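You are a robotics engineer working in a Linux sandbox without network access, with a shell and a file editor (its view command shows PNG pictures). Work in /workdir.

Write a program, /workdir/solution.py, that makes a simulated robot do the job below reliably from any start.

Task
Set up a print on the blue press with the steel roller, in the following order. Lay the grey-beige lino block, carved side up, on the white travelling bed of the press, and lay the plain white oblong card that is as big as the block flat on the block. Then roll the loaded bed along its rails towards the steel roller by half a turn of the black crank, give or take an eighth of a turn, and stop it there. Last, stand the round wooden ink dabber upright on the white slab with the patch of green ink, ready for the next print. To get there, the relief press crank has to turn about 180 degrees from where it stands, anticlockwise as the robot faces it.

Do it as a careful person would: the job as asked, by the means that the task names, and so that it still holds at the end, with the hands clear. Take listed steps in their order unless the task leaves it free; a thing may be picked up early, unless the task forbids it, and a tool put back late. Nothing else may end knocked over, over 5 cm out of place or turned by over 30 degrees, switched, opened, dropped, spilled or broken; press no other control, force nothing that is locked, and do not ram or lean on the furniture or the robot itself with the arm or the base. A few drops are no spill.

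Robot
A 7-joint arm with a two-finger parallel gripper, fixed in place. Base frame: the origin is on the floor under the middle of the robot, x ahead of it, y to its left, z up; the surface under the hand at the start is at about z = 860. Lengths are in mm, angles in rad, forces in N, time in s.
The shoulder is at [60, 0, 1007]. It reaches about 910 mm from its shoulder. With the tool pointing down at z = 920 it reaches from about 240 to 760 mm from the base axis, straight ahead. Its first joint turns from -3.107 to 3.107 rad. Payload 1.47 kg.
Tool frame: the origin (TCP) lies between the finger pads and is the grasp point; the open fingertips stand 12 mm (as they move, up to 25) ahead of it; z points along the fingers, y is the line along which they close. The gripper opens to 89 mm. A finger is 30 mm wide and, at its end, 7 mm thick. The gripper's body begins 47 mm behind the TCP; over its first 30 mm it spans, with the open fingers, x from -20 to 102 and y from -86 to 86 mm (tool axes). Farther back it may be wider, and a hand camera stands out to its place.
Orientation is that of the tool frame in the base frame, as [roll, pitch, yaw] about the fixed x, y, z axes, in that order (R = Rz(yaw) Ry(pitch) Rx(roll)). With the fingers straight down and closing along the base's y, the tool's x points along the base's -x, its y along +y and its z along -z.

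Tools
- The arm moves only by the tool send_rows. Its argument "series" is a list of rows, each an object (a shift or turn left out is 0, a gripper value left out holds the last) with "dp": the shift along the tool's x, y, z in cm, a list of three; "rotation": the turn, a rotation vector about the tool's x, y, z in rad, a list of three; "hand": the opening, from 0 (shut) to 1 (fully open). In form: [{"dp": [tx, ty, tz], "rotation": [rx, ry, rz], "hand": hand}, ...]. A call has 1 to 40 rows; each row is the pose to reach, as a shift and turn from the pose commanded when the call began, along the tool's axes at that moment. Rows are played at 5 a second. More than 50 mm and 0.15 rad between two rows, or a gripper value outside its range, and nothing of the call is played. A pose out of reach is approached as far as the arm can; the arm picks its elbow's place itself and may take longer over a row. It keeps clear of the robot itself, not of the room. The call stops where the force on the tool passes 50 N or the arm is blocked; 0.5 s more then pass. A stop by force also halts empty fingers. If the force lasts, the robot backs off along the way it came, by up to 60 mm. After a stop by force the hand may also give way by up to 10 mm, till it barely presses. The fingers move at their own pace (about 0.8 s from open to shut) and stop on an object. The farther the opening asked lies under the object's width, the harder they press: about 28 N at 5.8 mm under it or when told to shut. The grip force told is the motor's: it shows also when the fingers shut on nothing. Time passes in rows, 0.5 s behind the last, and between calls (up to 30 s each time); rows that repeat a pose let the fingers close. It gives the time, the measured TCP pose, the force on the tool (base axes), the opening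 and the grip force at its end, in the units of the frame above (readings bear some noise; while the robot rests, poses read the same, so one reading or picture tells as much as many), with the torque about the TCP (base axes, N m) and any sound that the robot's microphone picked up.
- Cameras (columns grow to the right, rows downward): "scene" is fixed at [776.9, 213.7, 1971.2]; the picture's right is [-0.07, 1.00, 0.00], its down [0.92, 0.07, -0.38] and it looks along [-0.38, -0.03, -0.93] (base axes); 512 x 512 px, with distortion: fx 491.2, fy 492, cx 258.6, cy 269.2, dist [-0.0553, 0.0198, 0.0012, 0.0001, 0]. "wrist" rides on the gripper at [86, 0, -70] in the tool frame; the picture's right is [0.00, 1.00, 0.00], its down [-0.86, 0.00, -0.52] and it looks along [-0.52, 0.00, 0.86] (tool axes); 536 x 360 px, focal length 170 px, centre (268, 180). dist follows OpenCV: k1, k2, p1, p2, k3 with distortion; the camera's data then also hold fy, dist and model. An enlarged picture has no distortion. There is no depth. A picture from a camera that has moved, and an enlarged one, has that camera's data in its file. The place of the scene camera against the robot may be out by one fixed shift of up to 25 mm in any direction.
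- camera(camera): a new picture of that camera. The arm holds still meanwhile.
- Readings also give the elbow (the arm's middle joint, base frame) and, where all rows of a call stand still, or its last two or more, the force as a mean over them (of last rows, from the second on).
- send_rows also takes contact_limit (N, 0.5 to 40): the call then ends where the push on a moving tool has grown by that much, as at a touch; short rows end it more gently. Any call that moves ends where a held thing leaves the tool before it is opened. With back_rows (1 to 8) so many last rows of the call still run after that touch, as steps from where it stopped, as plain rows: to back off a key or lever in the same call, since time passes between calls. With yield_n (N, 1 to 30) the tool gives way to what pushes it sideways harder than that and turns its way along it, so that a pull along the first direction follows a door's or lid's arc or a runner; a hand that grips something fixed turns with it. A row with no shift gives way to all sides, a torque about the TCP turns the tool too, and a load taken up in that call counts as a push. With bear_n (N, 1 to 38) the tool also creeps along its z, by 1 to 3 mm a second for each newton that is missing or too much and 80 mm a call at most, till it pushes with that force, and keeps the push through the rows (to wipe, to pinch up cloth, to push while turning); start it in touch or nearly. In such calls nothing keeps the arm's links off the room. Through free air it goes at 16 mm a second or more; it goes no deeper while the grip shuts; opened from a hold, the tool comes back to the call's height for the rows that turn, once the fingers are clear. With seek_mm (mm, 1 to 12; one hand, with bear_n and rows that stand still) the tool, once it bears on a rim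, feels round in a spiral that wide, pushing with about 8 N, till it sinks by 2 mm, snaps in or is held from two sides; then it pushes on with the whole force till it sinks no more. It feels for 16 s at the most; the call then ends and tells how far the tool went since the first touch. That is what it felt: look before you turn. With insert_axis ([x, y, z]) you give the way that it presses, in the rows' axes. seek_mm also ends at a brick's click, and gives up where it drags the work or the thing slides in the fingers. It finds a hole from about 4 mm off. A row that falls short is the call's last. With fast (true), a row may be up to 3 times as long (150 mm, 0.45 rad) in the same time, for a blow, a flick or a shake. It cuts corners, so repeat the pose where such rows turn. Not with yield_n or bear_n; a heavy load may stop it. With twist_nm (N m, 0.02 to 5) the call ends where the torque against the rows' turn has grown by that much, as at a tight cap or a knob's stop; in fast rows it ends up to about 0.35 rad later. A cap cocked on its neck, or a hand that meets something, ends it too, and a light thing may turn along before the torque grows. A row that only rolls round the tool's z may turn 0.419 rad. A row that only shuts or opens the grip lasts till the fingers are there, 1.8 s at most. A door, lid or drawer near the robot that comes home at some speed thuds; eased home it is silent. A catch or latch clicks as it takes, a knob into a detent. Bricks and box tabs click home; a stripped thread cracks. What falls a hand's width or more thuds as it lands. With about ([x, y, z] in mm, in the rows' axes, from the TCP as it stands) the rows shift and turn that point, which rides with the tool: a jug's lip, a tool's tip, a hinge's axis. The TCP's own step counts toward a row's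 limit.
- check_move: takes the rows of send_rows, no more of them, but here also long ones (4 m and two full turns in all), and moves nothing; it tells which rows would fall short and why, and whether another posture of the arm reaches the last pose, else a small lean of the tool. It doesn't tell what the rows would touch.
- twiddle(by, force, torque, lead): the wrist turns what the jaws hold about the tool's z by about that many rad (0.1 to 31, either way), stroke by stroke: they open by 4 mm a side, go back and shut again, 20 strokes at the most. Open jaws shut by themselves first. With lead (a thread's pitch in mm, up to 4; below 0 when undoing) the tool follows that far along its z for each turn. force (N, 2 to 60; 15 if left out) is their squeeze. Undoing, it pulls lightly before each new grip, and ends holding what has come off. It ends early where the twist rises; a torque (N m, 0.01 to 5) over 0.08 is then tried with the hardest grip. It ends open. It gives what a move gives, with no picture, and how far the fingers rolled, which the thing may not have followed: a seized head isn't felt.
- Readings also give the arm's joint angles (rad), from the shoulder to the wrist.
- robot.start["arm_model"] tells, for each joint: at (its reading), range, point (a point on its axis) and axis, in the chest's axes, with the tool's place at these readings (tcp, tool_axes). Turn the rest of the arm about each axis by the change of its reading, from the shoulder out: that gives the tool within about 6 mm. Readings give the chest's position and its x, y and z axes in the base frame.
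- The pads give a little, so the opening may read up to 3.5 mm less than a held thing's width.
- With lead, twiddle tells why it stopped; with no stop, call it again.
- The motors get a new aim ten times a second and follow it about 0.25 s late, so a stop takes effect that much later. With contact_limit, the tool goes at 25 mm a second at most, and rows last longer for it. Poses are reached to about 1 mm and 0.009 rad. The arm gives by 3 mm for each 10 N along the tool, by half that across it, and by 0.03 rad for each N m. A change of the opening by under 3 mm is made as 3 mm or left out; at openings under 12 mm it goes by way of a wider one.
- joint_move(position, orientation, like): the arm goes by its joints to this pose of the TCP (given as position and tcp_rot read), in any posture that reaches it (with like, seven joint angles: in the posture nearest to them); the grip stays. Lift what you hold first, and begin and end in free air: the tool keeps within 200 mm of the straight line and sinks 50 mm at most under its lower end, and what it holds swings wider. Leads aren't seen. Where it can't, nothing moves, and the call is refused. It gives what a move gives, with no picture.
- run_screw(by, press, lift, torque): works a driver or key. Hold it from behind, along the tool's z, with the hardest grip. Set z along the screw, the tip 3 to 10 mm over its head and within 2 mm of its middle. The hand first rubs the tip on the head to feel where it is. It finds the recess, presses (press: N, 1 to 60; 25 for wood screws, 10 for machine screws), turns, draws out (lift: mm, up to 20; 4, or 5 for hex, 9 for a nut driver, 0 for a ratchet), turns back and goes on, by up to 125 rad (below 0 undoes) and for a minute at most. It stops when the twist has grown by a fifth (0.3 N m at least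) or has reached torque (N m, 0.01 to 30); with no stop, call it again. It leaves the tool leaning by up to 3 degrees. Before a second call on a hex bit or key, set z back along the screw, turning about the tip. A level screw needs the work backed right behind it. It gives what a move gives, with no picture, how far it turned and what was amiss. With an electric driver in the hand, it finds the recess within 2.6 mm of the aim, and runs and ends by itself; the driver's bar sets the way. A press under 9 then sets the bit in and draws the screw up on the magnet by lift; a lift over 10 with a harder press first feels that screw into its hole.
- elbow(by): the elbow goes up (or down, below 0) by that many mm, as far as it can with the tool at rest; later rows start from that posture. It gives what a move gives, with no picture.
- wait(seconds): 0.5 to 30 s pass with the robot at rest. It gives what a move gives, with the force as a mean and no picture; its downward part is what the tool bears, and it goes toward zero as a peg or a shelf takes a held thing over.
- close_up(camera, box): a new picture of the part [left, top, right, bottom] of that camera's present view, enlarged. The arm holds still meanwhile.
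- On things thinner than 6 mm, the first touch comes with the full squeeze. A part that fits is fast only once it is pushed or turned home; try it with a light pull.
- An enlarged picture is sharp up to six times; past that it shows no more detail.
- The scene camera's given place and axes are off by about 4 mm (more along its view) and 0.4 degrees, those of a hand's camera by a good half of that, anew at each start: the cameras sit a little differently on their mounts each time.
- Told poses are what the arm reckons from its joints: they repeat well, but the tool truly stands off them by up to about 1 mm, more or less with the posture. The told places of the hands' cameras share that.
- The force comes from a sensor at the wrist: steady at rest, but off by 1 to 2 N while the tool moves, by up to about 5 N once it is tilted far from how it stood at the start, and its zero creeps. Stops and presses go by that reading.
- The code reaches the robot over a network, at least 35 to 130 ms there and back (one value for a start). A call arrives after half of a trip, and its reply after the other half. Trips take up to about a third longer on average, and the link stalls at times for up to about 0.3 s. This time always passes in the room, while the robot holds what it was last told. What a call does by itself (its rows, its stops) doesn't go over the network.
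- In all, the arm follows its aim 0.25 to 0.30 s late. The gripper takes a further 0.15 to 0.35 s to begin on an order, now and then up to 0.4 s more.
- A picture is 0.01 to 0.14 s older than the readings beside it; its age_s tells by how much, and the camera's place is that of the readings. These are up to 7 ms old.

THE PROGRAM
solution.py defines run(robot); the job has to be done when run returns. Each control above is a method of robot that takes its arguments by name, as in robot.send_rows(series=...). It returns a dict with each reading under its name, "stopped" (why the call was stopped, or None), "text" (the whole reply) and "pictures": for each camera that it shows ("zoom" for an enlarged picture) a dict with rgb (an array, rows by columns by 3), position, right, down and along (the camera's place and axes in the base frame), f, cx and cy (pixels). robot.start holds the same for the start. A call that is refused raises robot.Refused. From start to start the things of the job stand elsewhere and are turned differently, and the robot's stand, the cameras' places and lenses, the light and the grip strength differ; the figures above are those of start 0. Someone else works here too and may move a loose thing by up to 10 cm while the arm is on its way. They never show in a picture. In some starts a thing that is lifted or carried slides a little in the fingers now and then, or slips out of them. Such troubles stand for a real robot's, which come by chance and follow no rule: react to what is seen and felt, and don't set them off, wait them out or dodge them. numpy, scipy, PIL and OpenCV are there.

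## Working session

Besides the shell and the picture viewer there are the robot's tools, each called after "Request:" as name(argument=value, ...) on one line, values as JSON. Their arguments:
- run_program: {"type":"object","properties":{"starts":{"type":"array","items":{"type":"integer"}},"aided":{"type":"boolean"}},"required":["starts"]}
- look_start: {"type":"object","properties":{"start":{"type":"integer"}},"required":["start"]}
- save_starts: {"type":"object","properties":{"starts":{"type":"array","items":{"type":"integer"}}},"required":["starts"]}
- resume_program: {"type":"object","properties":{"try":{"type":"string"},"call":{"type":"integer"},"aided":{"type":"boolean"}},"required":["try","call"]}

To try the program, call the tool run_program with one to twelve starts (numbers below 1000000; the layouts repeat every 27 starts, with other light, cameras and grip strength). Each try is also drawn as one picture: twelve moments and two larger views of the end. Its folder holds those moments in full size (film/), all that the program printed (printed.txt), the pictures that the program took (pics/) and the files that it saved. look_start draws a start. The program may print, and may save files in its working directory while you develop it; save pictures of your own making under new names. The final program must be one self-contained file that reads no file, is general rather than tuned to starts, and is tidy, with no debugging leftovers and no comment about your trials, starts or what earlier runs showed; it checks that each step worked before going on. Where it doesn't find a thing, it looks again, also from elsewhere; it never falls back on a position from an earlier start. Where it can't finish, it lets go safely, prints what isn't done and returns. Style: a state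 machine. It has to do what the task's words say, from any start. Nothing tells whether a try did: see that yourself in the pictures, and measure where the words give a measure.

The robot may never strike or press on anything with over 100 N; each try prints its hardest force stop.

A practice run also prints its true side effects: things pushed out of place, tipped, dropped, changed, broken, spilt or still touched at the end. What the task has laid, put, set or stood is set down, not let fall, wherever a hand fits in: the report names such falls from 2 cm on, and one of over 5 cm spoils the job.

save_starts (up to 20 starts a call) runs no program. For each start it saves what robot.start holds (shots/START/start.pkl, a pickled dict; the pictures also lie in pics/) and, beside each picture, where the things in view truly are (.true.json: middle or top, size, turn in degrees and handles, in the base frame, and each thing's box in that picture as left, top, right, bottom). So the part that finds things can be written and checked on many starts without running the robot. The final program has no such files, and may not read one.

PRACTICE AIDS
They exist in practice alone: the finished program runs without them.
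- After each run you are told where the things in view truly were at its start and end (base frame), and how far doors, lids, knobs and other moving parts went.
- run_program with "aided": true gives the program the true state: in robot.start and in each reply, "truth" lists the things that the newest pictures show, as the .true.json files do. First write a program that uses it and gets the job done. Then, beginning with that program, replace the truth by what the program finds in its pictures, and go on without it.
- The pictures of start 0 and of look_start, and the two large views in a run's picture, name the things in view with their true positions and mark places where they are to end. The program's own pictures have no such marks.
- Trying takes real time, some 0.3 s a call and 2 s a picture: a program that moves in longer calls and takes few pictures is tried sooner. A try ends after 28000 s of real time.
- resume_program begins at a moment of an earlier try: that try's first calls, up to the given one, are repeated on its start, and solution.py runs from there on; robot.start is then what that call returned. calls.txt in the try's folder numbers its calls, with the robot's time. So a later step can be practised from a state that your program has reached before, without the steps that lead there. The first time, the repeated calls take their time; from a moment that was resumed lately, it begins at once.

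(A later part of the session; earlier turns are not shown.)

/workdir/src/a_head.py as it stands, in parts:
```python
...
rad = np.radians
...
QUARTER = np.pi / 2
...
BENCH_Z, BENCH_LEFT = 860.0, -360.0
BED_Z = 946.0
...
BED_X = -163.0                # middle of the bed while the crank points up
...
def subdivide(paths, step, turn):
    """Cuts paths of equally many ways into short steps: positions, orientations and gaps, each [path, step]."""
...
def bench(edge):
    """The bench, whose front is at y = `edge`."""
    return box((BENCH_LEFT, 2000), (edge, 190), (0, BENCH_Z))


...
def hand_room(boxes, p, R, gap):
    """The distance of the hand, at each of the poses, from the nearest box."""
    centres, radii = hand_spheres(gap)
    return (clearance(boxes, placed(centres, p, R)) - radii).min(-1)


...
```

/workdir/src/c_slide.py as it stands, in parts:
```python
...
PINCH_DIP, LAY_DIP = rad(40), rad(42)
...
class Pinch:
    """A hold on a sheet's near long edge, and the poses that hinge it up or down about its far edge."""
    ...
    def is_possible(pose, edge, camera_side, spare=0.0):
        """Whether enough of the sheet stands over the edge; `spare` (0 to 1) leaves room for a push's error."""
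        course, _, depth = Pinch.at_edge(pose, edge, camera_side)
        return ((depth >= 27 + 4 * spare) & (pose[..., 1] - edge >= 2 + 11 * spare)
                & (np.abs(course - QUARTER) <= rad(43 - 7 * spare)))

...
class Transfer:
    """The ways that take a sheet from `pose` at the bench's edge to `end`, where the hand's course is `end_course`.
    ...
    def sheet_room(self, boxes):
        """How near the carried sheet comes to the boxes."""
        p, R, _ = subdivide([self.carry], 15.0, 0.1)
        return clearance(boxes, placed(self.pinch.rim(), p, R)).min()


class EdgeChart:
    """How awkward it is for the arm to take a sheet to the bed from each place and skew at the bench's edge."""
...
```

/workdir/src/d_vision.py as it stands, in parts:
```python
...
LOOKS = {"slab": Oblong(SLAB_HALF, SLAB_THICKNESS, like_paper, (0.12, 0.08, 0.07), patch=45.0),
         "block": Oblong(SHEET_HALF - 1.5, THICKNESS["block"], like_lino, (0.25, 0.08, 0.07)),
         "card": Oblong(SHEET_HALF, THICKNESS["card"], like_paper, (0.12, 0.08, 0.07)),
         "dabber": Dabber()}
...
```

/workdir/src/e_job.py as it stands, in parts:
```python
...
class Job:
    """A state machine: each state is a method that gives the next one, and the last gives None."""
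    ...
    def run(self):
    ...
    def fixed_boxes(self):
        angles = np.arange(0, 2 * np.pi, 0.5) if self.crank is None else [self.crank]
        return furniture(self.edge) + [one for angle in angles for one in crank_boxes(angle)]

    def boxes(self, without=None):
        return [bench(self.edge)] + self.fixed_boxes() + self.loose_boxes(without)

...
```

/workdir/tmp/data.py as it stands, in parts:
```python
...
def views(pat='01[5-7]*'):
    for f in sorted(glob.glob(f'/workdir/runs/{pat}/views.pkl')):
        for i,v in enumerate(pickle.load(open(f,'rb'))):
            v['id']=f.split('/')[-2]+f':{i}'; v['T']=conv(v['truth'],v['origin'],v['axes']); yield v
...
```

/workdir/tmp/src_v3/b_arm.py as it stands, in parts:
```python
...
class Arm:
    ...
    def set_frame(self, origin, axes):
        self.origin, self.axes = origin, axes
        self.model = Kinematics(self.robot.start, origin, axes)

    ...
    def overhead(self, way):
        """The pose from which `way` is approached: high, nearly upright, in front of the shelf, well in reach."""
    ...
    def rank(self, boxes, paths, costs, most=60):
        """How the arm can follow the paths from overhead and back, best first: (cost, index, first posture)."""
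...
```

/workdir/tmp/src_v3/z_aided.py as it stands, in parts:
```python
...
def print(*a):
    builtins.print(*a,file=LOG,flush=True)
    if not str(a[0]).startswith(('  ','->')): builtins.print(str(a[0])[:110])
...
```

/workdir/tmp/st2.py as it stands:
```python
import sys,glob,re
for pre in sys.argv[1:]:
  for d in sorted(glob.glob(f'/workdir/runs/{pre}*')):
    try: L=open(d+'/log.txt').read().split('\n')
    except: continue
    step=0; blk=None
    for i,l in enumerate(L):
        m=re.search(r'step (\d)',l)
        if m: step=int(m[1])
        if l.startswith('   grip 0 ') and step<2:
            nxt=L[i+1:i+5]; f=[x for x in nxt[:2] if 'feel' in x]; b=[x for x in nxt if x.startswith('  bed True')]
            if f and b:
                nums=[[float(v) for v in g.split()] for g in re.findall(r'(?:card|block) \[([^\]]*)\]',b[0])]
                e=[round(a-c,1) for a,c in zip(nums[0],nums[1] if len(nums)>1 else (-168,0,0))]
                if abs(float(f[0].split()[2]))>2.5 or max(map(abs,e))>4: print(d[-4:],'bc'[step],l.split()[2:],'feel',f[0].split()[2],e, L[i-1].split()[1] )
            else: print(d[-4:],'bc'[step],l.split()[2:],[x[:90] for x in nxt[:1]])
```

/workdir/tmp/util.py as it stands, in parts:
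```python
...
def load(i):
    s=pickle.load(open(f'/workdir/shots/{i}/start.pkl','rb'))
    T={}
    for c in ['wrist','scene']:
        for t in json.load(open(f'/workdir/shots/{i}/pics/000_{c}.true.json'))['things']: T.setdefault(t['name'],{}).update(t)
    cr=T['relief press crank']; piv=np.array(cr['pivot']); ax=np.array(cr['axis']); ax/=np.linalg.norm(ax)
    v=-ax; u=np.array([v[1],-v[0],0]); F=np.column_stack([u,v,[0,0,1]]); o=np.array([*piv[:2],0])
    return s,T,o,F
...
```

Request:
run_program(starts=[46,53,1122,2001,2003,2005,2007,2009,2011,2013,2015,2017], aided=true)

```text
start 46: the program ran to its end; ended at 466 s after 264 calls; force stops 0; side effects: none; picture: runs/030_start46/film.png
truly, at the start (base frame, mm): lino block middle [677.0, 60.0, 863.0], turned -21.0 degrees; relief press bed top top [719.0, 370.0, 946.0], turned -45.0 degrees; printing card middle [537.0, 141.0, 860.0], turned -44.0 degrees; relief press crank middle [828.0, 249.0, 984.0], turned to 0.0 degrees (shut 0.0, open 667.0); ink dabber middle [495.0, 342.0, 907.0], turned -99.0 degrees; ink slab middle [838.0, -49.0, 864.0], turned -46.0 degrees
truly, at the end (base frame, mm): lino block middle [779.0, 313.0, 949.0], turned -46.0 degrees; relief press bed top top [782.0, 307.0, 946.0], turned -45.0 degrees; printing card middle [777.0, 313.0, 953.0], turned -45.0 degrees; relief press crank middle [829.0, 249.0, 976.0], turned to 180.9 degrees (shut 0.0, open 667.0); ink dabber middle [838.0, -49.0, 915.0], turned -167.0 degrees; ink slab middle [838.0, -49.0, 864.0], turned -46.0 degrees
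truly, parts that move: relief press crank turns from 0 (shut) to 667 (open) degrees: 0 at the start, 0 to 180.9 on the way, 180.9 at the end; relief press bed slides from 0 (shut) to 326 (open) mm: 0 at the start, 0 to 88.4 on the way, 88.4 at the end; tenth drying rack leaf turns from 0 (shut) to 40 (open) degrees: -0 at the start, -0 to -0 on the way, -0 at the end; ninth drying rack leaf turns from 0 (shut) to 40 (open) degrees: -0 at the start, -0 to -0 on the way, -0 at the end; eighth drying rack leaf turns from 0 (shut) to 40 (open) degrees: -0 at the start, -0 to -0 on the way, -0 at the end; seventh drying rack leaf turns from 0 (shut) to 40 (open) degrees: -0 at the start, -0 to -0 on the way, -0 at the end; lino drawer slides from 0 (shut) to 416 (open) mm: 0 at the start, 0 to 0 on the way, 0 at the end; card drawer slides from 0 (shut) to 416 (open) mm: 0 at the start, 0 to 0 on the way, 0 at the end
lay_sheet: stopped in row 12: the held thing left the tool; the commanded pose is now the measured one
Done: the block and the card lie on the bed, the crank is turned and the dabber stands on the ink.
{'slide_0': 4, 'slide_1': 4, 'lay_sh1': 2}

start 53: the program ran to its end; ended at 303 s after 196 calls; force stops 0; side effects: none; picture: runs/030_start53/film.png
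truly, at the start (base frame, mm): lino block middle [464.0, -13.0, 863.0], turned -93.0 degrees; relief press bed top top [670.0, 253.0, 946.0], turned -90.0 degrees; printing card middle [380.0, 220.0, 860.0], turned -89.0 degrees; relief press crank middle [662.0, 90.0, 984.0], turned to 0.0 degrees (shut 0.0, open 667.0); ink dabber middle [494.0, 403.0, 907.0], turned -121.0 degrees; ink slab middle [374.0, -215.0, 864.0], turned -135.0 degrees
truly, at the end (base frame, mm): lino block middle [305.0, 118.0, 863.0], turned -102.0 degrees; relief press bed top top [670.0, 253.0, 946.0], turned -90.0 degrees; printing card middle [387.0, 232.0, 860.0], turned -94.0 degrees; relief press crank middle [662.0, 90.0, 984.0], turned to 0.0 degrees (shut 0.0, open 667.0); ink dabber middle [494.0, 403.0, 907.0], turned -121.0 degrees; ink slab middle [374.0, -215.0, 864.0], turned -135.0 degrees; relief press bed middle [670.0, 253.0, 940.0], slid to 0.0 (shut 0.0, open 326.0)
truly, parts that move: relief press crank turns from 0 (shut) to 667 (open) degrees: 0 at the start, 0 to 0 on the way, 0 at the end; relief press bed slides from 0 (shut) to 326 (open) mm: 0 at the start, 0 to 0 on the way, 0 at the end; tenth drying rack leaf turns from 0 (shut) to 40 (open) degrees: -0 at the start, -0 to -0 on the way, -0 at the end; ninth drying rack leaf turns from 0 (shut) to 40 (open) degrees: -0 at the start, -0 to -0 on the way, -0 at the end; flower press screw turns from 0 (shut) to 1440 (open) degrees: 0 at the start, 0 to 0 on the way, 0 at the end; flower press platen slides from 0 (shut) to 33 (open) mm: 0 at the start, 0 to 0 on the way, 0 at the end; lino drawer slides from 0 (shut) to 416 (open) mm: 0 at the start, 0 to 0 on the way, 0 at the end; card drawer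 slides from 0 (shut) to 416 (open) mm: 0 at the start, 0 to 0 on the way, 0 at the end
slide_sheet: no push brings the block to the edge
slide_sheet: no push brings the block to the edge
slide_sheet: no push brings the block to the edge
slide_sheet: no push brings the block to the edge
Not finished (too many tries): the block is not laid on the bed; the card is not laid on the block; the crank 
{'slide_0': 12, 'lay_sh0': 10, 'recove0': 4}

start 1122: the program ran to its end; ended at 348 s after 200 calls; force stops 0; side effects: none; picture: runs/030_start1122/film.png
truly, at the start (base frame, mm): lino block middle [434.0, -294.0, 863.0], turned -95.0 degrees; relief press bed top top [670.0, -97.0, 946.0], turned -90.0 degrees; printing card middle [380.0, -130.0, 860.0], turned -89.0 degrees; relief press crank middle [662.0, -260.0, 984.0], turned to 0.0 degrees (shut 0.0, open 667.0); ink dabber middle [495.0, -106.0, 907.0], turned 19.0 degrees; ink slab middle [372.0, -468.0, 864.0], turned 174.0 degrees
truly, at the end (base frame, mm): lino block middle [670.0, -182.0, 949.0], turned -91.0 degrees; relief press bed top top [670.0, -185.0, 946.0], turned -90.0 degrees; printing card middle [669.0, -184.0, 953.0], turned -92.0 degrees; relief press crank middle [662.0, -260.0, 976.0], turned to 180.6 degrees (shut 0.0, open 667.0); ink dabber middle [372.0, -468.0, 915.0], turned 9.0 degrees; ink slab middle [372.0, -468.0, 864.0], turned 174.0 degrees; cosmos blossom middle [370.0, -730.0, 862.0], turned 0.0 degrees; flower press screw middle [530.0, -790.0, 1033.0], turned to 0.0 degrees (shut 0.0, open 1440.0)
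truly, parts that move: relief press crank turns from 0 (shut) to 667 (open) degrees: 0 at the start, 0 to 180.6 on the way, 180.6 at the end; relief press bed slides from 0 (shut) to 326 (open) mm: 0 at the start, 0 to 88.3 on the way, 88.3 at the end; tenth drying rack leaf turns from 0 (shut) to 40 (open) degrees: -0 at the start, -0 to -0 on the way, -0 at the end; ninth drying rack leaf turns from 0 (shut) to 40 (open) degrees: -0 at the start, -0 to -0 on the way, -0 at the end; eighth drying rack leaf turns from 0 (shut) to 40 (open) degrees: -0 at the start, -0 to -0 on the way, -0 at the end; lino drawer slides from 0 (shut) to 416 (open) mm: 0 at the start, 0 to 0 on the way, 0 at the end; seventh drying rack leaf turns from 0 (shut) to 40 (open) degrees: -0 at the start, -0 to -0 on the way, -0 at the end; flower press screw turns from 0 (shut) to 1440 (open) degrees: 0 at the start, 0 to 0 on the way, 0 at the end
Done: the block and the card lie on the bed, the crank is turned and the dabber stands on the ink.
{'slide_0': 2, 'slide_1': 3}

start 2001: the program ran to its end; ended at 361 s after 201 calls; force stops 0; side effects: none; picture: runs/030_start2001/film.png
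truly, at the start (base frame, mm): lino block middle [446.0, -394.0, 863.0], turned 148.0 degrees; relief press bed top top [670.0, -197.0, 946.0], turned -90.0 degrees; printing card middle [380.0, -230.0, 860.0], turned -89.0 degrees; relief press crank middle [662.0, -360.0, 984.0], turned to 0.0 degrees (shut 0.0, open 667.0); ink dabber middle [477.0, -217.0, 907.0], turned -49.0 degrees; ink slab middle [493.0, -684.0, 864.0], turned -88.0 degrees
truly, at the end (base frame, mm): lino block middle [670.0, -278.0, 949.0], turned 90.0 degrees; relief press bed top top [670.0, -285.0, 946.0], turned -90.0 degrees; printing card middle [673.0, -280.0, 953.0], turned -90.0 degrees; relief press crank middle [662.0, -360.0, 976.0], turned to 180.1 degrees (shut 0.0, open 667.0); ink dabber middle [492.0, -683.0, 915.0], turned -57.0 degrees; ink slab middle [493.0, -684.0, 864.0], turned -88.0 degrees; cosmos blossom middle [370.0, -830.0, 862.0], turned 0.0 degrees
truly, parts that move: relief press crank turns from 0 (shut) to 667 (open) degrees: 0 at the start, 0 to 180.1 on the way, 180.1 at the end; relief press bed slides from 0 (shut) to 326 (open) mm: 0 at the start, 0 to 88 on the way, 88 at the end; tenth drying rack leaf turns from 0 (shut) to 40 (open) degrees: -0 at the start, -0 to -0 on the way, -0 at the end; ninth drying rack leaf turns from 0 (shut) to 40 (open) degrees: -0 at the start, -0 to -0 on the way, -0 at the end; eighth drying rack leaf turns from 0 (shut) to 40 (open) degrees: -0 at the start, -0 to -0 on the way, -0 at the end; lino drawer slides from 0 (shut) to 416 (open) mm: 0 at the start, 0 to 0 on the way, 0 at the end; card drawer slides from 0 (shut) to 416 (open) mm: 0 at the start, 0 to 0 on the way, 0 at the end; flower press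 screw turns from 0 (shut) to 1440 (open) degrees: 0 at the start, 0 to 0 on the way, 0 at the end
Done: the block and the card lie on the bed, the crank is turned and the dabber stands on the ink.
{'slide_0': 2, 'slide_1': 3}

start 2003: the program ran to its end; ended at 378 s after 213 calls; force stops 0; side effects: none; picture: runs/030_start2003/film.png
truly, at the start (base frame, mm): lino block middle [514.0, -303.0, 863.0], turned -45.0 degrees; relief press bed top top [720.0, 3.0, 946.0], turned -90.0 degrees; printing card middle [430.0, -30.0, 860.0], turned -89.0 degrees; relief press crank middle [712.0, -160.0, 984.0], turned to 0.0 degrees (shut 0.0, open 667.0); ink dabber middle [574.0, 151.0, 907.0], turned -163.0 degrees; ink slab middle [476.0, -507.0, 864.0], turned -151.0 degrees
truly, at the end (base frame, mm): lino block middle [725.0, -78.0, 949.0], turned -93.0 degrees; relief press bed top top [720.0, -83.0, 946.0], turned -90.0 degrees; printing card middle [723.0, -80.0, 953.0], turned -93.0 degrees; relief press crank middle [712.0, -160.0, 976.0], turned to 176.3 degrees (shut 0.0, open 667.0); ink dabber middle [474.0, -507.0, 915.0], turned 120.0 degrees; ink slab middle [476.0, -507.0, 864.0], turned -151.0 degrees; cosmos blossom middle [420.0, -630.0, 862.0], turned 0.0 degrees; flower press screw middle [580.0, -690.0, 1033.0], turned to 0.0 degrees (shut 0.0, open 1440.0); cosmos blossom middle [420.0, -700.0, 862.0], turned 0.0 degrees; flower press platen middle [580.0, -690.0, 926.0], slid to 0.0 (shut 0.0, open 33.0)
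truly, parts that move: relief press crank turns from 0 (shut) to 667 (open) degrees: 0 at the start, 0 to 176.3 on the way, 176.3 at the end; relief press bed slides from 0 (shut) to 326 (open) mm: 0 at the start, 0 to 86.2 on the way, 86.2 at the end; tenth drying rack leaf turns from 0 (shut) to 40 (open) degrees: -0 at the start, -0 to -0 on the way, -0 at the end; ninth drying rack leaf turns from 0 (shut) to 40 (open) degrees: -0 at the start, -0 to -0 on the way, -0 at the end; eighth drying rack leaf turns from 0 (shut) to 40 (open) degrees: -0 at the start, -0 to -0 on the way, -0 at the end; flower press screw turns from 0 (shut) to 1440 (open) degrees: 0 at the start, 0 to 0 on the way, 0 at the end; flower press platen slides from 0 (shut) to 33 (open) mm: 0 at the start, 0 to 0 on the way, 0 at the end; lino drawer slides from 0 (shut) to 416 (open) mm: 0 at the start, 0 to 0 on the way, 0 at the end
Done: the block and the card lie on the bed, the crank is turned and the dabber stands on the ink.
{'slide_0': 2, 'slide_1': 4}

start 2005: the program ran to its end; ended at 296 s after 173 calls; force stops 0; side effects: none; picture: runs/030_start2005/film.png
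truly, at the start (base frame, mm): lino block middle [457.0, -66.0, 863.0], turned -49.0 degrees; relief press bed top top [578.0, 299.0, 946.0], turned -45.0 degrees; printing card middle [396.0, 71.0, 860.0], turned -44.0 degrees; relief press crank middle [687.0, 178.0, 984.0], turned to 0.0 degrees (shut 0.0, open 667.0); ink dabber middle [373.0, 269.0, 907.0], turned -50.0 degrees; ink slab middle [759.0, -140.0, 864.0], turned -130.0 degrees; relief press bed middle [578.0, 299.0, 940.0], slid to 0.0 (shut 0.0, open 326.0)
truly, at the end (base frame, mm): lino block middle [636.0, 243.0, 949.0], turned -45.0 degrees; relief press bed top top [639.0, 238.0, 946.0], turned -45.0 degrees; printing card middle [637.0, 241.0, 953.0], turned -46.0 degrees; relief press crank middle [687.0, 178.0, 976.0], turned to 176.9 degrees (shut 0.0, open 667.0); ink dabber middle [760.0, -140.0, 915.0], turned -56.0 degrees; ink slab middle [759.0, -140.0, 864.0], turned -130.0 degrees; cosmos blossom middle [813.0, -361.0, 862.0], turned 45.0 degrees
truly, parts that move: relief press crank turns from 0 (shut) to 667 (open) degrees: 0 at the start, 0 to 176.9 on the way, 176.9 at the end; relief press bed slides from 0 (shut) to 326 (open) mm: 0 at the start, 0 to 86.5 on the way, 86.5 at the end; lino drawer slides from 0 (shut) to 416 (open) mm: 0 at the start, 0 to 0 on the way, 0 at the end; tenth drying rack leaf turns from 0 (shut) to 40 (open) degrees: -0 at the start, -0 to -0 on the way, -0 at the end; ninth drying rack leaf turns from 0 (shut) to 40 (open) degrees: -0 at the start, -0 to -0 on the way, -0 at the end; eighth drying rack leaf turns from 0 (shut) to 40 (open) degrees: -0 at the start, -0 to -0 on the way, -0 at the end; card drawer slides from 0 (shut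) to 416 (open) mm: 0 at the start, 0 to 0 on the way, 0 at the end; seventh drying rack leaf turns from 0 (shut) to 40 (open) degrees: -0 at the start, -0 to -0 on the way, -0 at the end
Done: the block and the card lie on the bed, the crank is turned and the dabber stands on the ink.
{'slide_1': 2}

start 2007: the program ran to its end; ended at 296 s after 169 calls; force stops 0; side effects: none; picture: runs/030_start2007/film.png
truly, at the start (base frame, mm): lino block middle [624.0, 0.0, 863.0], turned 5.0 degrees; relief press bed top top [613.0, 405.0, 946.0], turned -45.0 degrees; printing card middle [431.0, 177.0, 860.0], turned -44.0 degrees; relief press crank middle [722.0, 284.0, 984.0], turned to 0.0 degrees (shut 0.0, open 667.0); ink dabber middle [380.0, 344.0, 907.0], turned -47.0 degrees; ink slab middle [724.0, -143.0, 864.0], turned -157.0 degrees
truly, at the end (base frame, mm): lino block middle [669.0, 352.0, 949.0], turned -46.0 degrees; relief press bed top top [675.0, 343.0, 946.0], turned -45.0 degrees; printing card middle [671.0, 349.0, 953.0], turned -46.0 degrees; relief press crank middle [722.0, 284.0, 976.0], turned to 180.2 degrees (shut 0.0, open 667.0); ink dabber middle [723.0, -143.0, 915.0], turned -55.0 degrees; ink slab middle [724.0, -143.0, 864.0], turned -157.0 degrees; cosmos blossom middle [849.0, -255.0, 862.0], turned 45.0 degrees; flower press screw middle [1004.0, -184.0, 1033.0], turned to 0.0 degrees (shut 0.0, open 1440.0)
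truly, parts that move: relief press crank turns from 0 (shut) to 667 (open) degrees: 0 at the start, 0 to 180.2 on the way, 180.2 at the end; relief press bed slides from 0 (shut) to 326 (open) mm: 0 at the start, 0 to 88.1 on the way, 88.1 at the end; tenth drying rack leaf turns from 0 (shut) to 40 (open) degrees: -0 at the start, -0 to -0 on the way, -0 at the end; ninth drying rack leaf turns from 0 (shut) to 40 (open) degrees: -0 at the start, -0 to -0 on the way, -0 at the end; eighth drying rack leaf turns from 0 (shut) to 40 (open) degrees: -0 at the start, -0 to -0 on the way, -0 at the end; flower press platen slides from 0 (shut) to 33 (open) mm: 0 at the start, 0 to 0 on the way, 0 at the end; flower press screw turns from 0 (shut) to 1440 (open) degrees: 0 at the start, 0 to 0 on the way, 0 at the end; lino drawer slides from 0 (shut) to 416 (open) mm: 0 at the start, 0 to 0 on the way, 0 at the end
Done: the block and the card lie on the bed, the crank is turned and the dabber stands on the ink.
{'slide_0': 2}

start 2009: the program ran to its end; ended at 294 s after 168 calls; force stops 0; side effects: none; picture: runs/030_start2009/film.png
truly, at the start (base frame, mm): lino block middle [638.0, 35.0, 863.0], turned 160.0 degrees; relief press bed top top [684.0, 334.0, 946.0], turned -45.0 degrees; printing card middle [502.0, 106.0, 860.0], turned -44.0 degrees; relief press crank middle [793.0, 213.0, 984.0], turned to 0.0 degrees (shut 0.0, open 667.0); ink dabber middle [540.0, 194.0, 907.0], turned 34.0 degrees; ink slab middle [730.0, -175.0, 864.0], turned 140.0 degrees; relief press bed middle [684.0, 334.0, 940.0], slid to 0.0 (shut 0.0, open 326.0); tenth drying rack leaf middle [399.0, 653.0, 1065.0], turned to -0.0 degrees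 (shut 0.0, open 40.0); poster painting middle [382.0, 636.0, 984.0], its own corners [[218.0, 641.0, 984.0], [419.0, 477.0, 983.0], [546.0, 631.0, 984.0], [345.0, 796.0, 983.0]], 100% lying open
truly, at the end (base frame, mm): lino block middle [743.0, 277.0, 949.0], turned 135.0 degrees; relief press bed top top [745.0, 274.0, 946.0], turned -45.0 degrees; printing card middle [744.0, 276.0, 953.0], turned -46.0 degrees; relief press crank middle [793.0, 213.0, 976.0], turned to 175.7 degrees (shut 0.0, open 667.0); ink dabber middle [726.0, -173.0, 915.0], turned 23.0 degrees; ink slab middle [730.0, -175.0, 864.0], turned 140.0 degrees
truly, parts that move: relief press crank turns from 0 (shut) to 667 (open) degrees: 0 at the start, 0 to 175.9 on the way, 175.7 at the end; relief press bed slides from 0 (shut) to 326 (open) mm: 0 at the start, 0 to 86 on the way, 85.9 at the end; tenth drying rack leaf turns from 0 (shut) to 40 (open) degrees: -0 at the start, -0 to -0 on the way, -0 at the end; ninth drying rack leaf turns from 0 (shut) to 40 (open) degrees: -0 at the start, -0 to -0 on the way, -0 at the end; eighth drying rack leaf turns from 0 (shut) to 40 (open) degrees: -0 at the start, -0 to -0 on the way, -0 at the end; seventh drying rack leaf turns from 0 (shut) to 40 (open) degrees: -0 at the start, -0 to -0 on the way, -0 at the end; lino drawer slides from 0 (shut) to 416 (open) mm: 0 at the start, 0 to 0 on the way, 0 at the end; card drawer slides from 0 (shut) to 416 (open) mm: 0 at the start, 0 to 0 on the way, 0 at the end
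Done: the block and the card lie on the bed, the crank is turned and the dabber stands on the ink.
{'slide_1': 2}

start 2011: the program ran to its end; ended at 439 s after 245 calls; force stops 0; side effects: none; picture: runs/030_start2011/film.png
truly, at the start (base frame, mm): lino block middle [491.0, 171.0, 863.0], turned -107.0 degrees; relief press bed top top [507.0, 440.0, 946.0], turned -45.0 degrees; printing card middle [325.0, 212.0, 860.0], turned -44.0 degrees; relief press crank middle [616.0, 319.0, 984.0], turned to 0.0 degrees (shut 0.0, open 667.0); ink dabber middle [203.0, 340.0, 907.0], turned 149.0 degrees; ink slab middle [523.0, -48.0, 864.0], turned 139.0 degrees
truly, at the end (base frame, mm): lino block middle [567.0, 386.0, 949.0], turned -46.0 degrees; relief press bed top top [570.0, 378.0, 946.0], turned -45.0 degrees; printing card middle [567.0, 387.0, 953.0], turned -47.0 degrees; relief press crank middle [616.0, 319.0, 976.0], turned to 180.9 degrees (shut 0.0, open 667.0); ink dabber middle [524.0, -48.0, 915.0], turned 148.0 degrees; ink slab middle [523.0, -48.0, 864.0], turned 139.0 degrees; cosmos blossom middle [742.0, -219.0, 862.0], turned 45.0 degrees
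truly, parts that move: relief press crank turns from 0 (shut) to 667 (open) degrees: 0 at the start, 0 to 180.9 on the way, 180.9 at the end; relief press bed slides from 0 (shut) to 326 (open) mm: 0 at the start, 0 to 88.4 on the way, 88.4 at the end; lino drawer slides from 0 (shut) to 416 (open) mm: 0 at the start, 0 to 0 on the way, 0 at the end; tenth drying rack leaf turns from 0 (shut) to 40 (open) degrees: -0 at the start, -0 to -0 on the way, -0 at the end; ninth drying rack leaf turns from 0 (shut) to 40 (open) degrees: -0 at the start, -0 to -0 on the way, -0 at the end; eighth drying rack leaf turns from 0 (shut) to 40 (open) degrees: -0 at the start, -0 to -0 on the way, -0 at the end; card drawer slides from 0 (shut) to 416 (open) mm: 0 at the start, 0 to 0 on the way, 0 at the end; seventh drying rack leaf turns from 0 (shut) to 40 (open) degrees: -0 at the start, -0 to -0 on the way, -0 at the end
Done: the block and the card lie on the bed, the crank is turned and the dabber stands on the ink.
{'slide_0': 4, 'slide_1': 4}

start 2013: the program ran to its end; ended at 352 s after 203 calls; force stops 0; side effects: none; picture: runs/030_start2013/film.png
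truly, at the start (base frame, mm): lino block middle [434.0, -294.0, 863.0], turned -95.0 degrees; relief press bed top top [670.0, -97.0, 946.0], turned -90.0 degrees; printing card middle [380.0, -130.0, 860.0], turned -89.0 degrees; relief press crank middle [662.0, -260.0, 984.0], turned to 0.0 degrees (shut 0.0, open 667.0); ink dabber middle [495.0, -106.0, 907.0], turned 19.0 degrees; ink slab middle [372.0, -468.0, 864.0], turned 174.0 degrees
truly, at the end (base frame, mm): lino block middle [671.0, -182.0, 949.0], turned -91.0 degrees; relief press bed top top [670.0, -185.0, 946.0], turned -90.0 degrees; printing card middle [671.0, -184.0, 953.0], turned -93.0 degrees; relief press crank middle [662.0, -260.0, 976.0], turned to 179.8 degrees (shut 0.0, open 667.0); ink dabber middle [371.0, -467.0, 915.0], turned 12.0 degrees; ink slab middle [372.0, -468.0, 864.0], turned 174.0 degrees; cosmos blossom middle [370.0, -730.0, 862.0], turned 0.0 degrees; flower press screw middle [530.0, -790.0, 1033.0], turned to 0.0 degrees (shut 0.0, open 1440.0)
truly, parts that move: relief press crank turns from 0 (shut) to 667 (open) degrees: 0 at the start, 0 to 179.8 on the way, 179.8 at the end; relief press bed slides from 0 (shut) to 326 (open) mm: 0 at the start, 0 to 87.9 on the way, 87.9 at the end; lino drawer slides from 0 (shut) to 416 (open) mm: 0 at the start, 0 to 0 on the way, 0 at the end; tenth drying rack leaf turns from 0 (shut) to 40 (open) degrees: -0 at the start, -0 to -0 on the way, -0 at the end; ninth drying rack leaf turns from 0 (shut) to 40 (open) degrees: -0 at the start, -0 to -0 on the way, -0 at the end; eighth drying rack leaf turns from 0 (shut) to 40 (open) degrees: -0 at the start, -0 to -0 on the way, -0 at the end; seventh drying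 rack leaf turns from 0 (shut) to 40 (open) degrees: -0 at the start, -0 to -0 on the way, -0 at the end; card drawer slides from 0 (shut) to 416 (open) mm: 0 at the start, 0 to 0 on the way, 0 at the end
Done: the block and the card lie on the bed, the crank is turned and the dabber stands on the ink.
{'slide_0': 2, 'slide_1': 3}

start 2015: the program ran to its end; ended at 319 s after 190 calls; force stops 0; side effects: none; picture: runs/030_start2015/film.png
truly, at the start (base frame, mm): lino block middle [586.0, 33.0, 863.0], turned -142.0 degrees; relief press bed top top [613.0, 405.0, 946.0], turned -45.0 degrees; printing card middle [431.0, 177.0, 860.0], turned -44.0 degrees; relief press crank middle [722.0, 284.0, 984.0], turned to 0.0 degrees (shut 0.0, open 667.0); ink dabber middle [413.0, 385.0, 907.0], turned -24.0 degrees; ink slab middle [692.0, -81.0, 864.0], turned 125.0 degrees; tenth drying rack leaf middle [328.0, 724.0, 1065.0], turned to -0.0 degrees (shut 0.0, open 40.0); poster painting middle [311.0, 707.0, 984.0], its own corners [[147.0, 712.0, 984.0], [349.0, 547.0, 983.0], [475.0, 702.0, 984.0], [274.0, 867.0, 983.0]], 100% lying open; ninth drying rack leaf middle [328.0, 724.0, 980.0], turned to -0.0 degrees (shut 0.0, open 40.0); poster painting middle [311.0, 707.0, 899.0], its own corners [[148.0, 721.0, 899.0], [340.0, 546.0, 898.0], [475.0, 693.0, 899.0], [283.0, 869.0, 899.0]], 100% lying open
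truly, at the end (base frame, mm): lino block middle [674.0, 346.0, 949.0], turned 133.0 degrees; relief press bed top top [675.0, 343.0, 946.0], turned -45.0 degrees; printing card middle [674.0, 344.0, 953.0], turned -48.0 degrees; relief press crank middle [722.0, 284.0, 976.0], turned to 179.4 degrees (shut 0.0, open 667.0); ink dabber middle [692.0, -81.0, 915.0], turned -27.0 degrees; ink slab middle [692.0, -81.0, 864.0], turned 125.0 degrees; cosmos blossom middle [848.0, -255.0, 862.0], turned 45.0 degrees; flower press screw middle [1004.0, -184.0, 1033.0], turned to 0.0 degrees (shut 0.0, open 1440.0)
truly, parts that move: relief press crank turns from 0 (shut) to 667 (open) degrees: 0 at the start, 0 to 179.4 on the way, 179.4 at the end; tenth drying rack leaf turns from 0 (shut) to 40 (open) degrees: -0 at the start, -0 to -0 on the way, -0 at the end; ninth drying rack leaf turns from 0 (shut) to 40 (open) degrees: -0 at the start, -0 to -0 on the way, -0 at the end; relief press bed slides from 0 (shut) to 326 (open) mm: 0 at the start, 0 to 87.7 on the way, 87.7 at the end; lino drawer slides from 0 (shut) to 416 (open) mm: 0 at the start, 0 to 0 on the way, 0 at the end; eighth drying rack leaf turns from 0 (shut) to 40 (open) degrees: -0 at the start, -0 to -0 on the way, -0 at the end; card drawer slides from 0 (shut) to 416 (open) mm: 0 at the start, 0 to 0 on the way, 0 at the end; flower press screw turns from 0 (shut) to 1440 (open) degrees: 0 at the start, 0 to 0 on the way, 0 at the end
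Done: the block and the card lie on the bed, the crank is turned and the dabber stands on the ink.
{'slide_0': 3}

start 2017: the program ran to its end; ended at 271 s after 153 calls; force stops 0; side effects: none; picture: runs/030_start2017/film.png
truly, at the start (base frame, mm): lino block middle [677.0, 60.0, 863.0], turned -21.0 degrees; relief press bed top top [719.0, 370.0, 946.0], turned -45.0 degrees; printing card middle [537.0, 141.0, 860.0], turned -44.0 degrees; relief press crank middle [829.0, 248.0, 984.0], turned to 0.0 degrees (shut 0.0, open 667.0); ink dabber middle [495.0, 342.0, 907.0], turned -99.0 degrees; ink slab middle [838.0, -49.0, 864.0], turned -46.0 degrees
truly, at the end (base frame, mm): lino block middle [779.0, 313.0, 949.0], turned -46.0 degrees; relief press bed top top [781.0, 308.0, 946.0], turned -45.0 degrees; printing card middle [778.0, 312.0, 953.0], turned -47.0 degrees; relief press crank middle [829.0, 249.0, 976.0], turned to 179.4 degrees (shut 0.0, open 667.0); ink dabber middle [838.0, -48.0, 915.0], turned -168.0 degrees; ink slab middle [838.0, -49.0, 864.0], turned -46.0 degrees
truly, parts that move: relief press crank turns from 0 (shut) to 667 (open) degrees: 0 at the start, 0 to 179.4 on the way, 179.4 at the end; relief press bed slides from 0 (shut) to 326 (open) mm: 0 at the start, 0 to 87.7 on the way, 87.7 at the end; lino drawer slides from 0 (shut) to 416 (open) mm: 0 at the start, 0 to 0 on the way, 0 at the end; tenth drying rack leaf turns from 0 (shut) to 40 (open) degrees: -0 at the start, -0 to -0 on the way, -0 at the end; ninth drying rack leaf turns from 0 (shut) to 40 (open) degrees: -0 at the start, -0 to -0 on the way, -0 at the end; eighth drying rack leaf turns from 0 (shut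) to 40 (open) degrees: -0 at the start, -0 to -0 on the way, -0 at the end; seventh drying rack leaf turns from 0 (shut) to 40 (open) degrees: -0 at the start, -0 to -0 on the way, -0 at the end; card drawer slides from 0 (shut) to 416 (open) mm: 0 at the start, 0 to 0 on the way, 0 at the end
Done: the block and the card lie on the bed, the crank is turned and the dabber stands on the ink.
{}
```

```bash
cd /workdir; grep -vE "feel|grip 89" runs/030_start53/log.txt | sed 's/ q \[.*//' | cut -c1-230 | uniq -c | head -70; python tmp/st2.py 030; grep -h -B3 -A12 "left the tool" runs/030_start46/log.txt | head -24| cut -c1-150
```

```text
      1   crank -0 bed -162.2 frame err [-0.6  1.2] 0.1 true crank 0.0
      1   camera [-3.   0.6  0.1] shoulder [  90.3 -608.8 1007. ]
      1   edge -378.8 slab [ 305.3 -295.1  -45.2] z860 err [ 0.5 -0.6 -0.3] z860 t0 | block [ 102.8 -204.9   -3.3] z860 err [ 0.2 -0.2 -0.4] z860 t0 | card [-130.2 -288.9    0.8] z860 err [ 0.   0.  -0.3] z860 t0 | dabber [433.  -92.8   0
      1   bench True block [ 103.1 -205.2   -3.2] z860 err [ 0.4 -0.6 -0.3] z860 t0 edge -378.5
      1 -> slide_sheet (step 0, t=30)
      1    approach 6/60
      1   bench True block [  26.1 -215.5   11.7] z860 err [ 0.4 -0.8 -0.3] z860 t0 edge -378.4
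      1 -> slide_sheet (step 0, t=58)
      1    approach 28/60
      1   bench True block [  -4.1 -359.1  -32.6] z860 err [ 1.1 -1.3  0.3] z860 t0 edge -379.9
      1 -> lay_sheet (step 0, t=90)
      1    approach None/8
      1 -> slide_sheet (step 0, t=98)
      1    approach 18/60
      1   bench True block [   6.5 -365.2  -30.6] z860 err [ 1.6 -1.4  0.4] z860 t0 edge -380.2
      1 -> lay_sheet (step 0, t=120)
      1    approach None/8
      1 -> slide_sheet (step 0, t=123)
      1    approach 12/60
      1   bench True block [ -10.7 -359.7  -22.9] z860 err [ 1.5 -0.9  0. ] z860 t0 edge -381.3
      1 -> lay_sheet (step 0, t=146)
      1    approach None/8
      1 -> slide_sheet (step 0, t=149)
      1    approach 12/60
      1   bench True block [ -28.5 -354.4  -19.5] z860 err [ 0.6 -0.6 -0.6] z860 t0 edge -380.3
      1 -> slide_sheet (step 0, t=172)
      1    approach 0/60
      1   bench True block [ -29.9 -364.5  -12.9] z860 err [ 1.3 -0.7 -0. ] z860 t0 edge -380.0
      1 -> lay_sheet (step 0, t=201)
      1    approach None/8
      1 -> slide_sheet (step 0, t=204)
      1    approach 6/60
      1   bench True block [ -28.5 -364.9  -12.3] z860 err [ 1.6 -1.1 -0.4] z860 t0 edge -380.1
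      1 -> lay_sheet (step 0, t=228)
      1    approach None/8
      1 -> slide_sheet (step 0, t=230)
      1 slide_sheet: no push brings the block to the edge
      1 -> survey_bench (step 0, t=232)
      1   edge -379.2 slab [ 305.4 -295.3  -45.2] z860 err [ 0.6 -0.9 -0.2] z860 t0 | block [ -28.9 -365.2  -11.7] z860 err [ 1.3 -1.4  0.3] z860 t0 | card [-142.4 -282.6   -3.7] z860 err [-0.1 -0.6  0.2] z860 t0 | dabber [-312.  -175.2  
      1   bench True block [ -28.4 -365.1  -12.3] z860 err [ 1.8 -1.2 -0.4] z860 t0 edge -380.3
      1 -> lay_sheet (step 0, t=238)
      1    approach None/8
      1 -> slide_sheet (step 0, t=241)
      1 slide_sheet: no push brings the block to the edge
      1 -> survey_bench (step 0, t=243)
      1   edge -379.2 slab [ 305.2 -295.3  -45.2] z860 err [ 0.5 -0.9 -0.3] z860 t0 | block [ -28.9 -365.3  -11.5] z860 err [ 1.2 -1.5  0.4] z860 t0 | card [-142.4 -282.6   -4.1] z860 err [-0.1 -0.7 -0.1] z860 t0 | dabber [-313.  -175.2  
      1   bench True block [ -28.4 -365.   -12.2] z860 err [ 1.7 -1.2 -0.3] z860 t0 edge -380.2
      1 -> lay_sheet (step 0, t=249)
      1    approach None/8
      1 -> slide_sheet (step 0, t=252)
      1 slide_sheet: no push brings the block to the edge
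      1 -> survey_bench (step 0, t=253)
      1   edge -379.0 slab [ 305.  -295.2  -45.2] z860 err [ 0.3 -0.8 -0.3] z860 t0 | block [ -28.9 -365.1  -11.5] z860 err [ 1.3 -1.2  0.4] z860 t0 | card [-142.2 -282.5   -3.9] z860 err [ 0.  -0.6  0. ] z860 t0 | dabber [-312. -175.    
      1   bench True block [ -28.5 -364.8  -12.4] z860 err [ 1.7 -1.  -0.4] z860 t0 edge -380.2
      1 -> lay_sheet (step 0, t=260)
      1    approach None/8
      1 -> slide_sheet (step 0, t=263)
      1    approach 6/60
      1   bench True block [ -26.7 -365.2  -11.7] z860 err [ 1.5 -1.4  0.3] z860 t0 edge -379.8
      1 -> lay_sheet (step 0, t=286)
      1    approach None/16
      1 -> slide_sheet (step 0, t=289)
      1 slide_sheet: no push brings the block to the edge
      1 -> survey_bench (step 0, t=291)
      1   edge -379.2 slab [ 304.8 -295.1  -45.2] z860 err [ 0.  -0.7 -0.3] z860 t0 | block [ -27.6 -365.3  -11.1] z860 err [ 0.5 -1.5  0.9] z860 t0 | card [-142.7 -282.5   -3.7] z860 err [-0.5 -0.6  0.2] z860 t0 | dabber [-311.  -175.2  
      1   bench True block [ -26.7 -365.1  -11.7] z860 err [ 1.5 -1.3  0.2] z860 t0 edge -380.2
      1 -> lay_sheet (step 0, t=297)
      1 Not finished (too many tries): the block is not laid on the bed; the card is not laid on the block; the crank is not turned by half a turn; the dabber does not stand on the slab.
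2001 b ['5.5', '23.1'] feel 6.4 [-0.9, -0.7, 0.6] 14/16
2001 c ['0.8', '19.5'] feel 3.5 [2.1, 2.3, 0.0] 14/16
2003 b ['5.5', '26.9'] feel 1.0 [0.2, 4.9, -2.9] 9/16
2007 b ['5.5', '26.6'] feel 5.1 [-5.2, 1.6, -1.0] 12/16
2011 b ['5.6', '20.0'] feel 3.2 [-2.9, 4.5, -1.4] 9/16
2011 c ['0.8', '16.8'] feel 3.7 [-0.3, -0.5, 0.0] 13/16
rt46 b ['5.6', '27.1'] feel 2.9 [-0.7, 2.7, -0.9] 12/16
rt46 c ['0.7', '22.9'] ['   move t=241 [-193.6 -288.1 1030.9] err [   0.9 -242.7   -5.2] f [-1.6 -1.9 -0.8] gap 0.0']
rt46 c ['0.7', '23.3'] feel 5.7 [-1.2, -1.0, 1.0] 8/16
-> lay_sheet (step 1, t=222)
   approach 8/16 q [ 0.  -0.3 -0.3  2.5  0.9  1.1 -0.5]
   grip 0 0.7 22.9
   move t=241 [-193.6 -288.1 1030.9] err [   0.9 -242.7   -5.2] f [-1.6 -1.9 -0.8] gap 0.0 stopped in row 12: the held thing left the tool; the comman
lay_sheet: stopped in row 12: the held thing left the tool; the commanded pose is now the measured one
   grip 44 43.9 0.0
  bench True card [-174.  -244.3    1.5] z860 err [-1.1 -0.6 -0.3] z860 t0 edge -377.3
-> slide_sheet (step 1, t=255)
   approach 18/60 q [ 0.2  0.1  0.2  2.1  0.2  0.6 -0.5]
   feel True -0.2
  bench True card [-169.2 -320.1    1.3] z860 err [-0.9 -0.7  0.6] z860 t0 edge -379.1
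-> slide_sheet (step 1, t=281)
   approach 18/60 q [ 0.4 -0.1  0.   2.3  0.2  0.6 -0.6]
   feel True -0.1
  bench True card [-152.3 -354.6   23.9] z860 err [-0.8  0.2  0.1] z860 t0 edge -379.4
-> slide_sheet (step 1, t=305)
   approach 6/60 q [ 0.3  0.1  0.1  2.  -0.   1.  -0.8]
```

```bash
cd /workdir; ls shots | tr '\n' ' '; cat > tmp/off.py <<'EOF'
import sys,pickle; sys.path.insert(0,'/workdir/tmp')
import numpy as np
exec(''.join(open(f'/workdir/src/{f}.py').read() for f in ['a_head','b_arm','c_slide','d_vision','e_job','f_look']))
np.set_printoptions(precision=1,suppress=True,linewidth=200)
class R0:
    class Refused(Exception): pass
def job(run,i=-1):
    n=int(run.split('start')[1])%27
    r=R0(); r.start=pickle.load(open(f'/workdir/shots/{n}/start.pkl','rb'))
    v=pickle.load(open(f'/workdir/runs/{run}/views.pkl','rb'))[i]
    j=Job(r); j.arm.set_frame(v['origin'],v['axes']); j.places=dict(v['places']); j.levels={k:BENCH_Z for k in LOOKS}; j.edge=v['edge']; j.crank=j.crank_start=0.; j.bed_x=BED_X; j.step=v['step']
    return j
EOF
cat > tmp/t3.py <<'EOF'
from off import *
j=job('030_start53'); print(j.places); arm=j.arm
j.places.setdefault('dabber',np.array([-312,-175.,0]))
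chart=EdgeChart(arm,[bench(j.edge)]+j.fixed_boxes(),j.edge,np.array([-168,0,BED_Z]))
for s in (1,-1): print(s); print(chart.tables[s].values.T)
for pose in ([-4.1,-359.1,rad(-32.6)],[-28.5,-364.9,rad(-12.3)]):
  pose=np.array(pose); boxes=j.boxes('block'); end=np.array([-168,0,BED_Z])
  for side,lane,rise,dip in product((1,-1),(-270.,-215.),(22.,118.),(LAY_DIP,rad(65))):
    T=Transfer('block',pose,j.edge,end,QUARTER,side,lane,BENCH_Z+rise,dip)
    path=[arm.overhead(T.path[0]),*T.path,arm.overhead(T.path[-1])]
    p,R,gap=subdivide([path],20.,.2)
    rooms=[hand_room([b],p,R,gap).min() for b in boxes]; k=np.argmin(rooms)
    r=arm.rank([bench(j.edge)],[T.path],[0])
    print(Pinch.is_possible(pose,j.edge,side),side,lane,rise,round(dip,1),'sheet',round(T.sheet_room(boxes)),'hand',round(rooms[k]),boxes[k][0],[round(x[0],1) for x in r[:1]],[round(x[0],1) for x in arm.rank(boxes,[T.path],[0])[:1]])
EOF
cd tmp; python t3.py
```

```text
0 1 10 11 12 13 14 15 16 17 18 19 2 20 21 22 23 24 25 26 3 4 5 6 7 8 9 {'slab': array([ 304.8, -295.1,   -0.8]), 'card': array([-142.7, -282.5,   -0.1]), 'dabber': array([-311. , -175.2,    0. ])}
1
[[0.3 0.3 0.3 0.3 0.3 0.3 0.3 0.4 0.7 1.  1.5 8.  8.  8.  8.  8.  8.  8.  8.  8.  8.  8. ]
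 [0.3 0.3 0.3 0.3 0.3 0.5 0.7 1.1 8.  8.  8.  8.  8.  8.  8.  8.  8.  8.  8.  8.  8.  8. ]
 [0.1 0.1 0.1 0.1 0.3 0.7 1.2 8.  8.  8.  8.  8.  8.  8.  8.  8.  8.  8.  8.  8.  8.  8. ]
 [0.  0.  0.2 0.4 0.8 1.6 8.  8.  8.  8.  8.  8.  8.  8.  8.  8.  8.  8.  8.  8.  8.  8. ]
 [0.2 0.4 0.7 1.2 8.  8.  8.  8.  8.  8.  8.  8.  8.  8.  8.  8.  8.  8.  8.  8.  8.  8. ]]
-1
[[8.  8.  8.  8.  8.  8.  8.  8.  8.  8.  8.  8.  8.  8.  8.  8.  8.  8.  8.  8.  8.  8. ]
 [8.  8.  8.  8.  8.  8.  8.  8.  8.  8.  8.  8.  8.  8.  8.  8.  8.  8.  8.  8.  8.  8. ]
 [8.  8.  8.  8.  8.  8.  8.  8.  8.  8.  8.  8.  8.  8.  8.  8.  8.  8.  8.  8.  8.  8. ]
 [8.  8.  8.  8.  8.  8.  8.  8.  8.  8.  8.  8.  8.  8.  8.  8.  8.  8.  8.  8.  8.  8. ]
 [8.  8.  8.  8.  8.  8.  8.  8.  8.  8.  8.  8.  8.  8.  8.  8.  8.  8.  8.  1.2 1.8 8. ]]
True 1 -270.0 22.0 0.7 sheet 18 hand 9 [  2.5   0.  473. ] [] []
True 1 -270.0 22.0 1.1 sheet 18 hand 9 [  2.5   0.  473. ] [np.float64(3.2)] [np.float64(3.8)]
True 1 -270.0 118.0 0.7 sheet 18 hand 9 [  2.5   0.  473. ] [] []
True 1 -270.0 118.0 1.1 sheet 18 hand 9 [  2.5   0.  473. ] [np.float64(3.2)] [np.float64(3.8)]
True 1 -215.0 22.0 0.7 sheet 18 hand 9 [  2.5   0.  473. ] [np.float64(3.0)] [np.float64(3.6)]
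True 1 -215.0 22.0 1.1 sheet 18 hand 9 [  2.5   0.  473. ] [np.float64(3.2)] [np.float64(3.8)]
True 1 -215.0 118.0 0.7 sheet 18 hand 9 [  2.5   0.  473. ] [] []
True 1 -215.0 118.0 1.1 sheet 18 hand 9 [  2.5   0.  473. ] [np.float64(3.2)] [np.float64(3.8)]
False -1 -270.0 22.0 0.7 sheet 18 hand 9 [  2.5   0.  473. ] [] []
False -1 -270.0 22.0 1.1 sheet 17 hand 9 [  2.5   0.  473. ] [] []
False -1 -270.0 118.0 0.7 sheet 18 hand 9 [  2.5   0.  473. ] [] []
False -1 -270.0 118.0 1.1 sheet 18 hand 9 [  2.5   0.  473. ] [] []
False -1 -215.0 22.0 0.7 sheet 18 hand 9 [  2.5   0.  473. ] [] []
False -1 -215.0 22.0 1.1 sheet 17 hand 6 [   0.  -144.5 1065. ] [] []
False -1 -215.0 118.0 0.7 sheet 18 hand 9 [  2.5   0.  473. ] [] []
False -1 -215.0 118.0 1.1 sheet 18 hand 9 [  2.5   0.  473. ] [] []
True 1 -270.0 22.0 0.7 sheet 18 hand 9 [  2.5   0.  473. ] [] []
True 1 -270.0 22.0 1.1 sheet 18 hand 9 [  2.5   0.  473. ] [] []
True 1 -270.0 118.0 0.7 sheet 18 hand 9 [  2.5   0.  473. ] [] []
True 1 -270.0 118.0 1.1 sheet 18 hand 9 [  2.5   0.  473. ] [] []
True 1 -215.0 22.0 0.7 sheet 18 hand 9 [  2.5   0.  473. ] [] []
True 1 -215.0 22.0 1.1 sheet 18 hand 9 [  2.5   0.  473. ] [] []
True 1 -215.0 118.0 0.7 sheet 18 hand 9 [  2.5   0.  473. ] [] []
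True 1 -215.0 118.0 1.1 sheet 18 hand 9 [  2.5   0.  473. ] [] []
True -1 -270.0 22.0 0.7 sheet 18 hand 9 [  2.5   0.  473. ] [] []
True -1 -270.0 22.0 1.1 sheet 18 hand 9 [  2.5   0.  473. ] [] []
True -1 -270.0 118.0 0.7 sheet 18 hand 9 [  2.5   0.  473. ] [] []
True -1 -270.0 118.0 1.1 sheet 18 hand 9 [  2.5   0.  473. ] [] []
True -1 -215.0 22.0 0.7 sheet 18 hand 9 [  2.5   0.  473. ] [] []
True -1 -215.0 22.0 1.1 sheet 18 hand 9 [  2.5   0.  473. ] [] []
True -1 -215.0 118.0 0.7 sheet 18 hand 9 [  2.5   0.  473. ] [] []
True -1 -215.0 118.0 1.1 sheet 18 hand 9 [  2.5   0.  473. ] [] []
```

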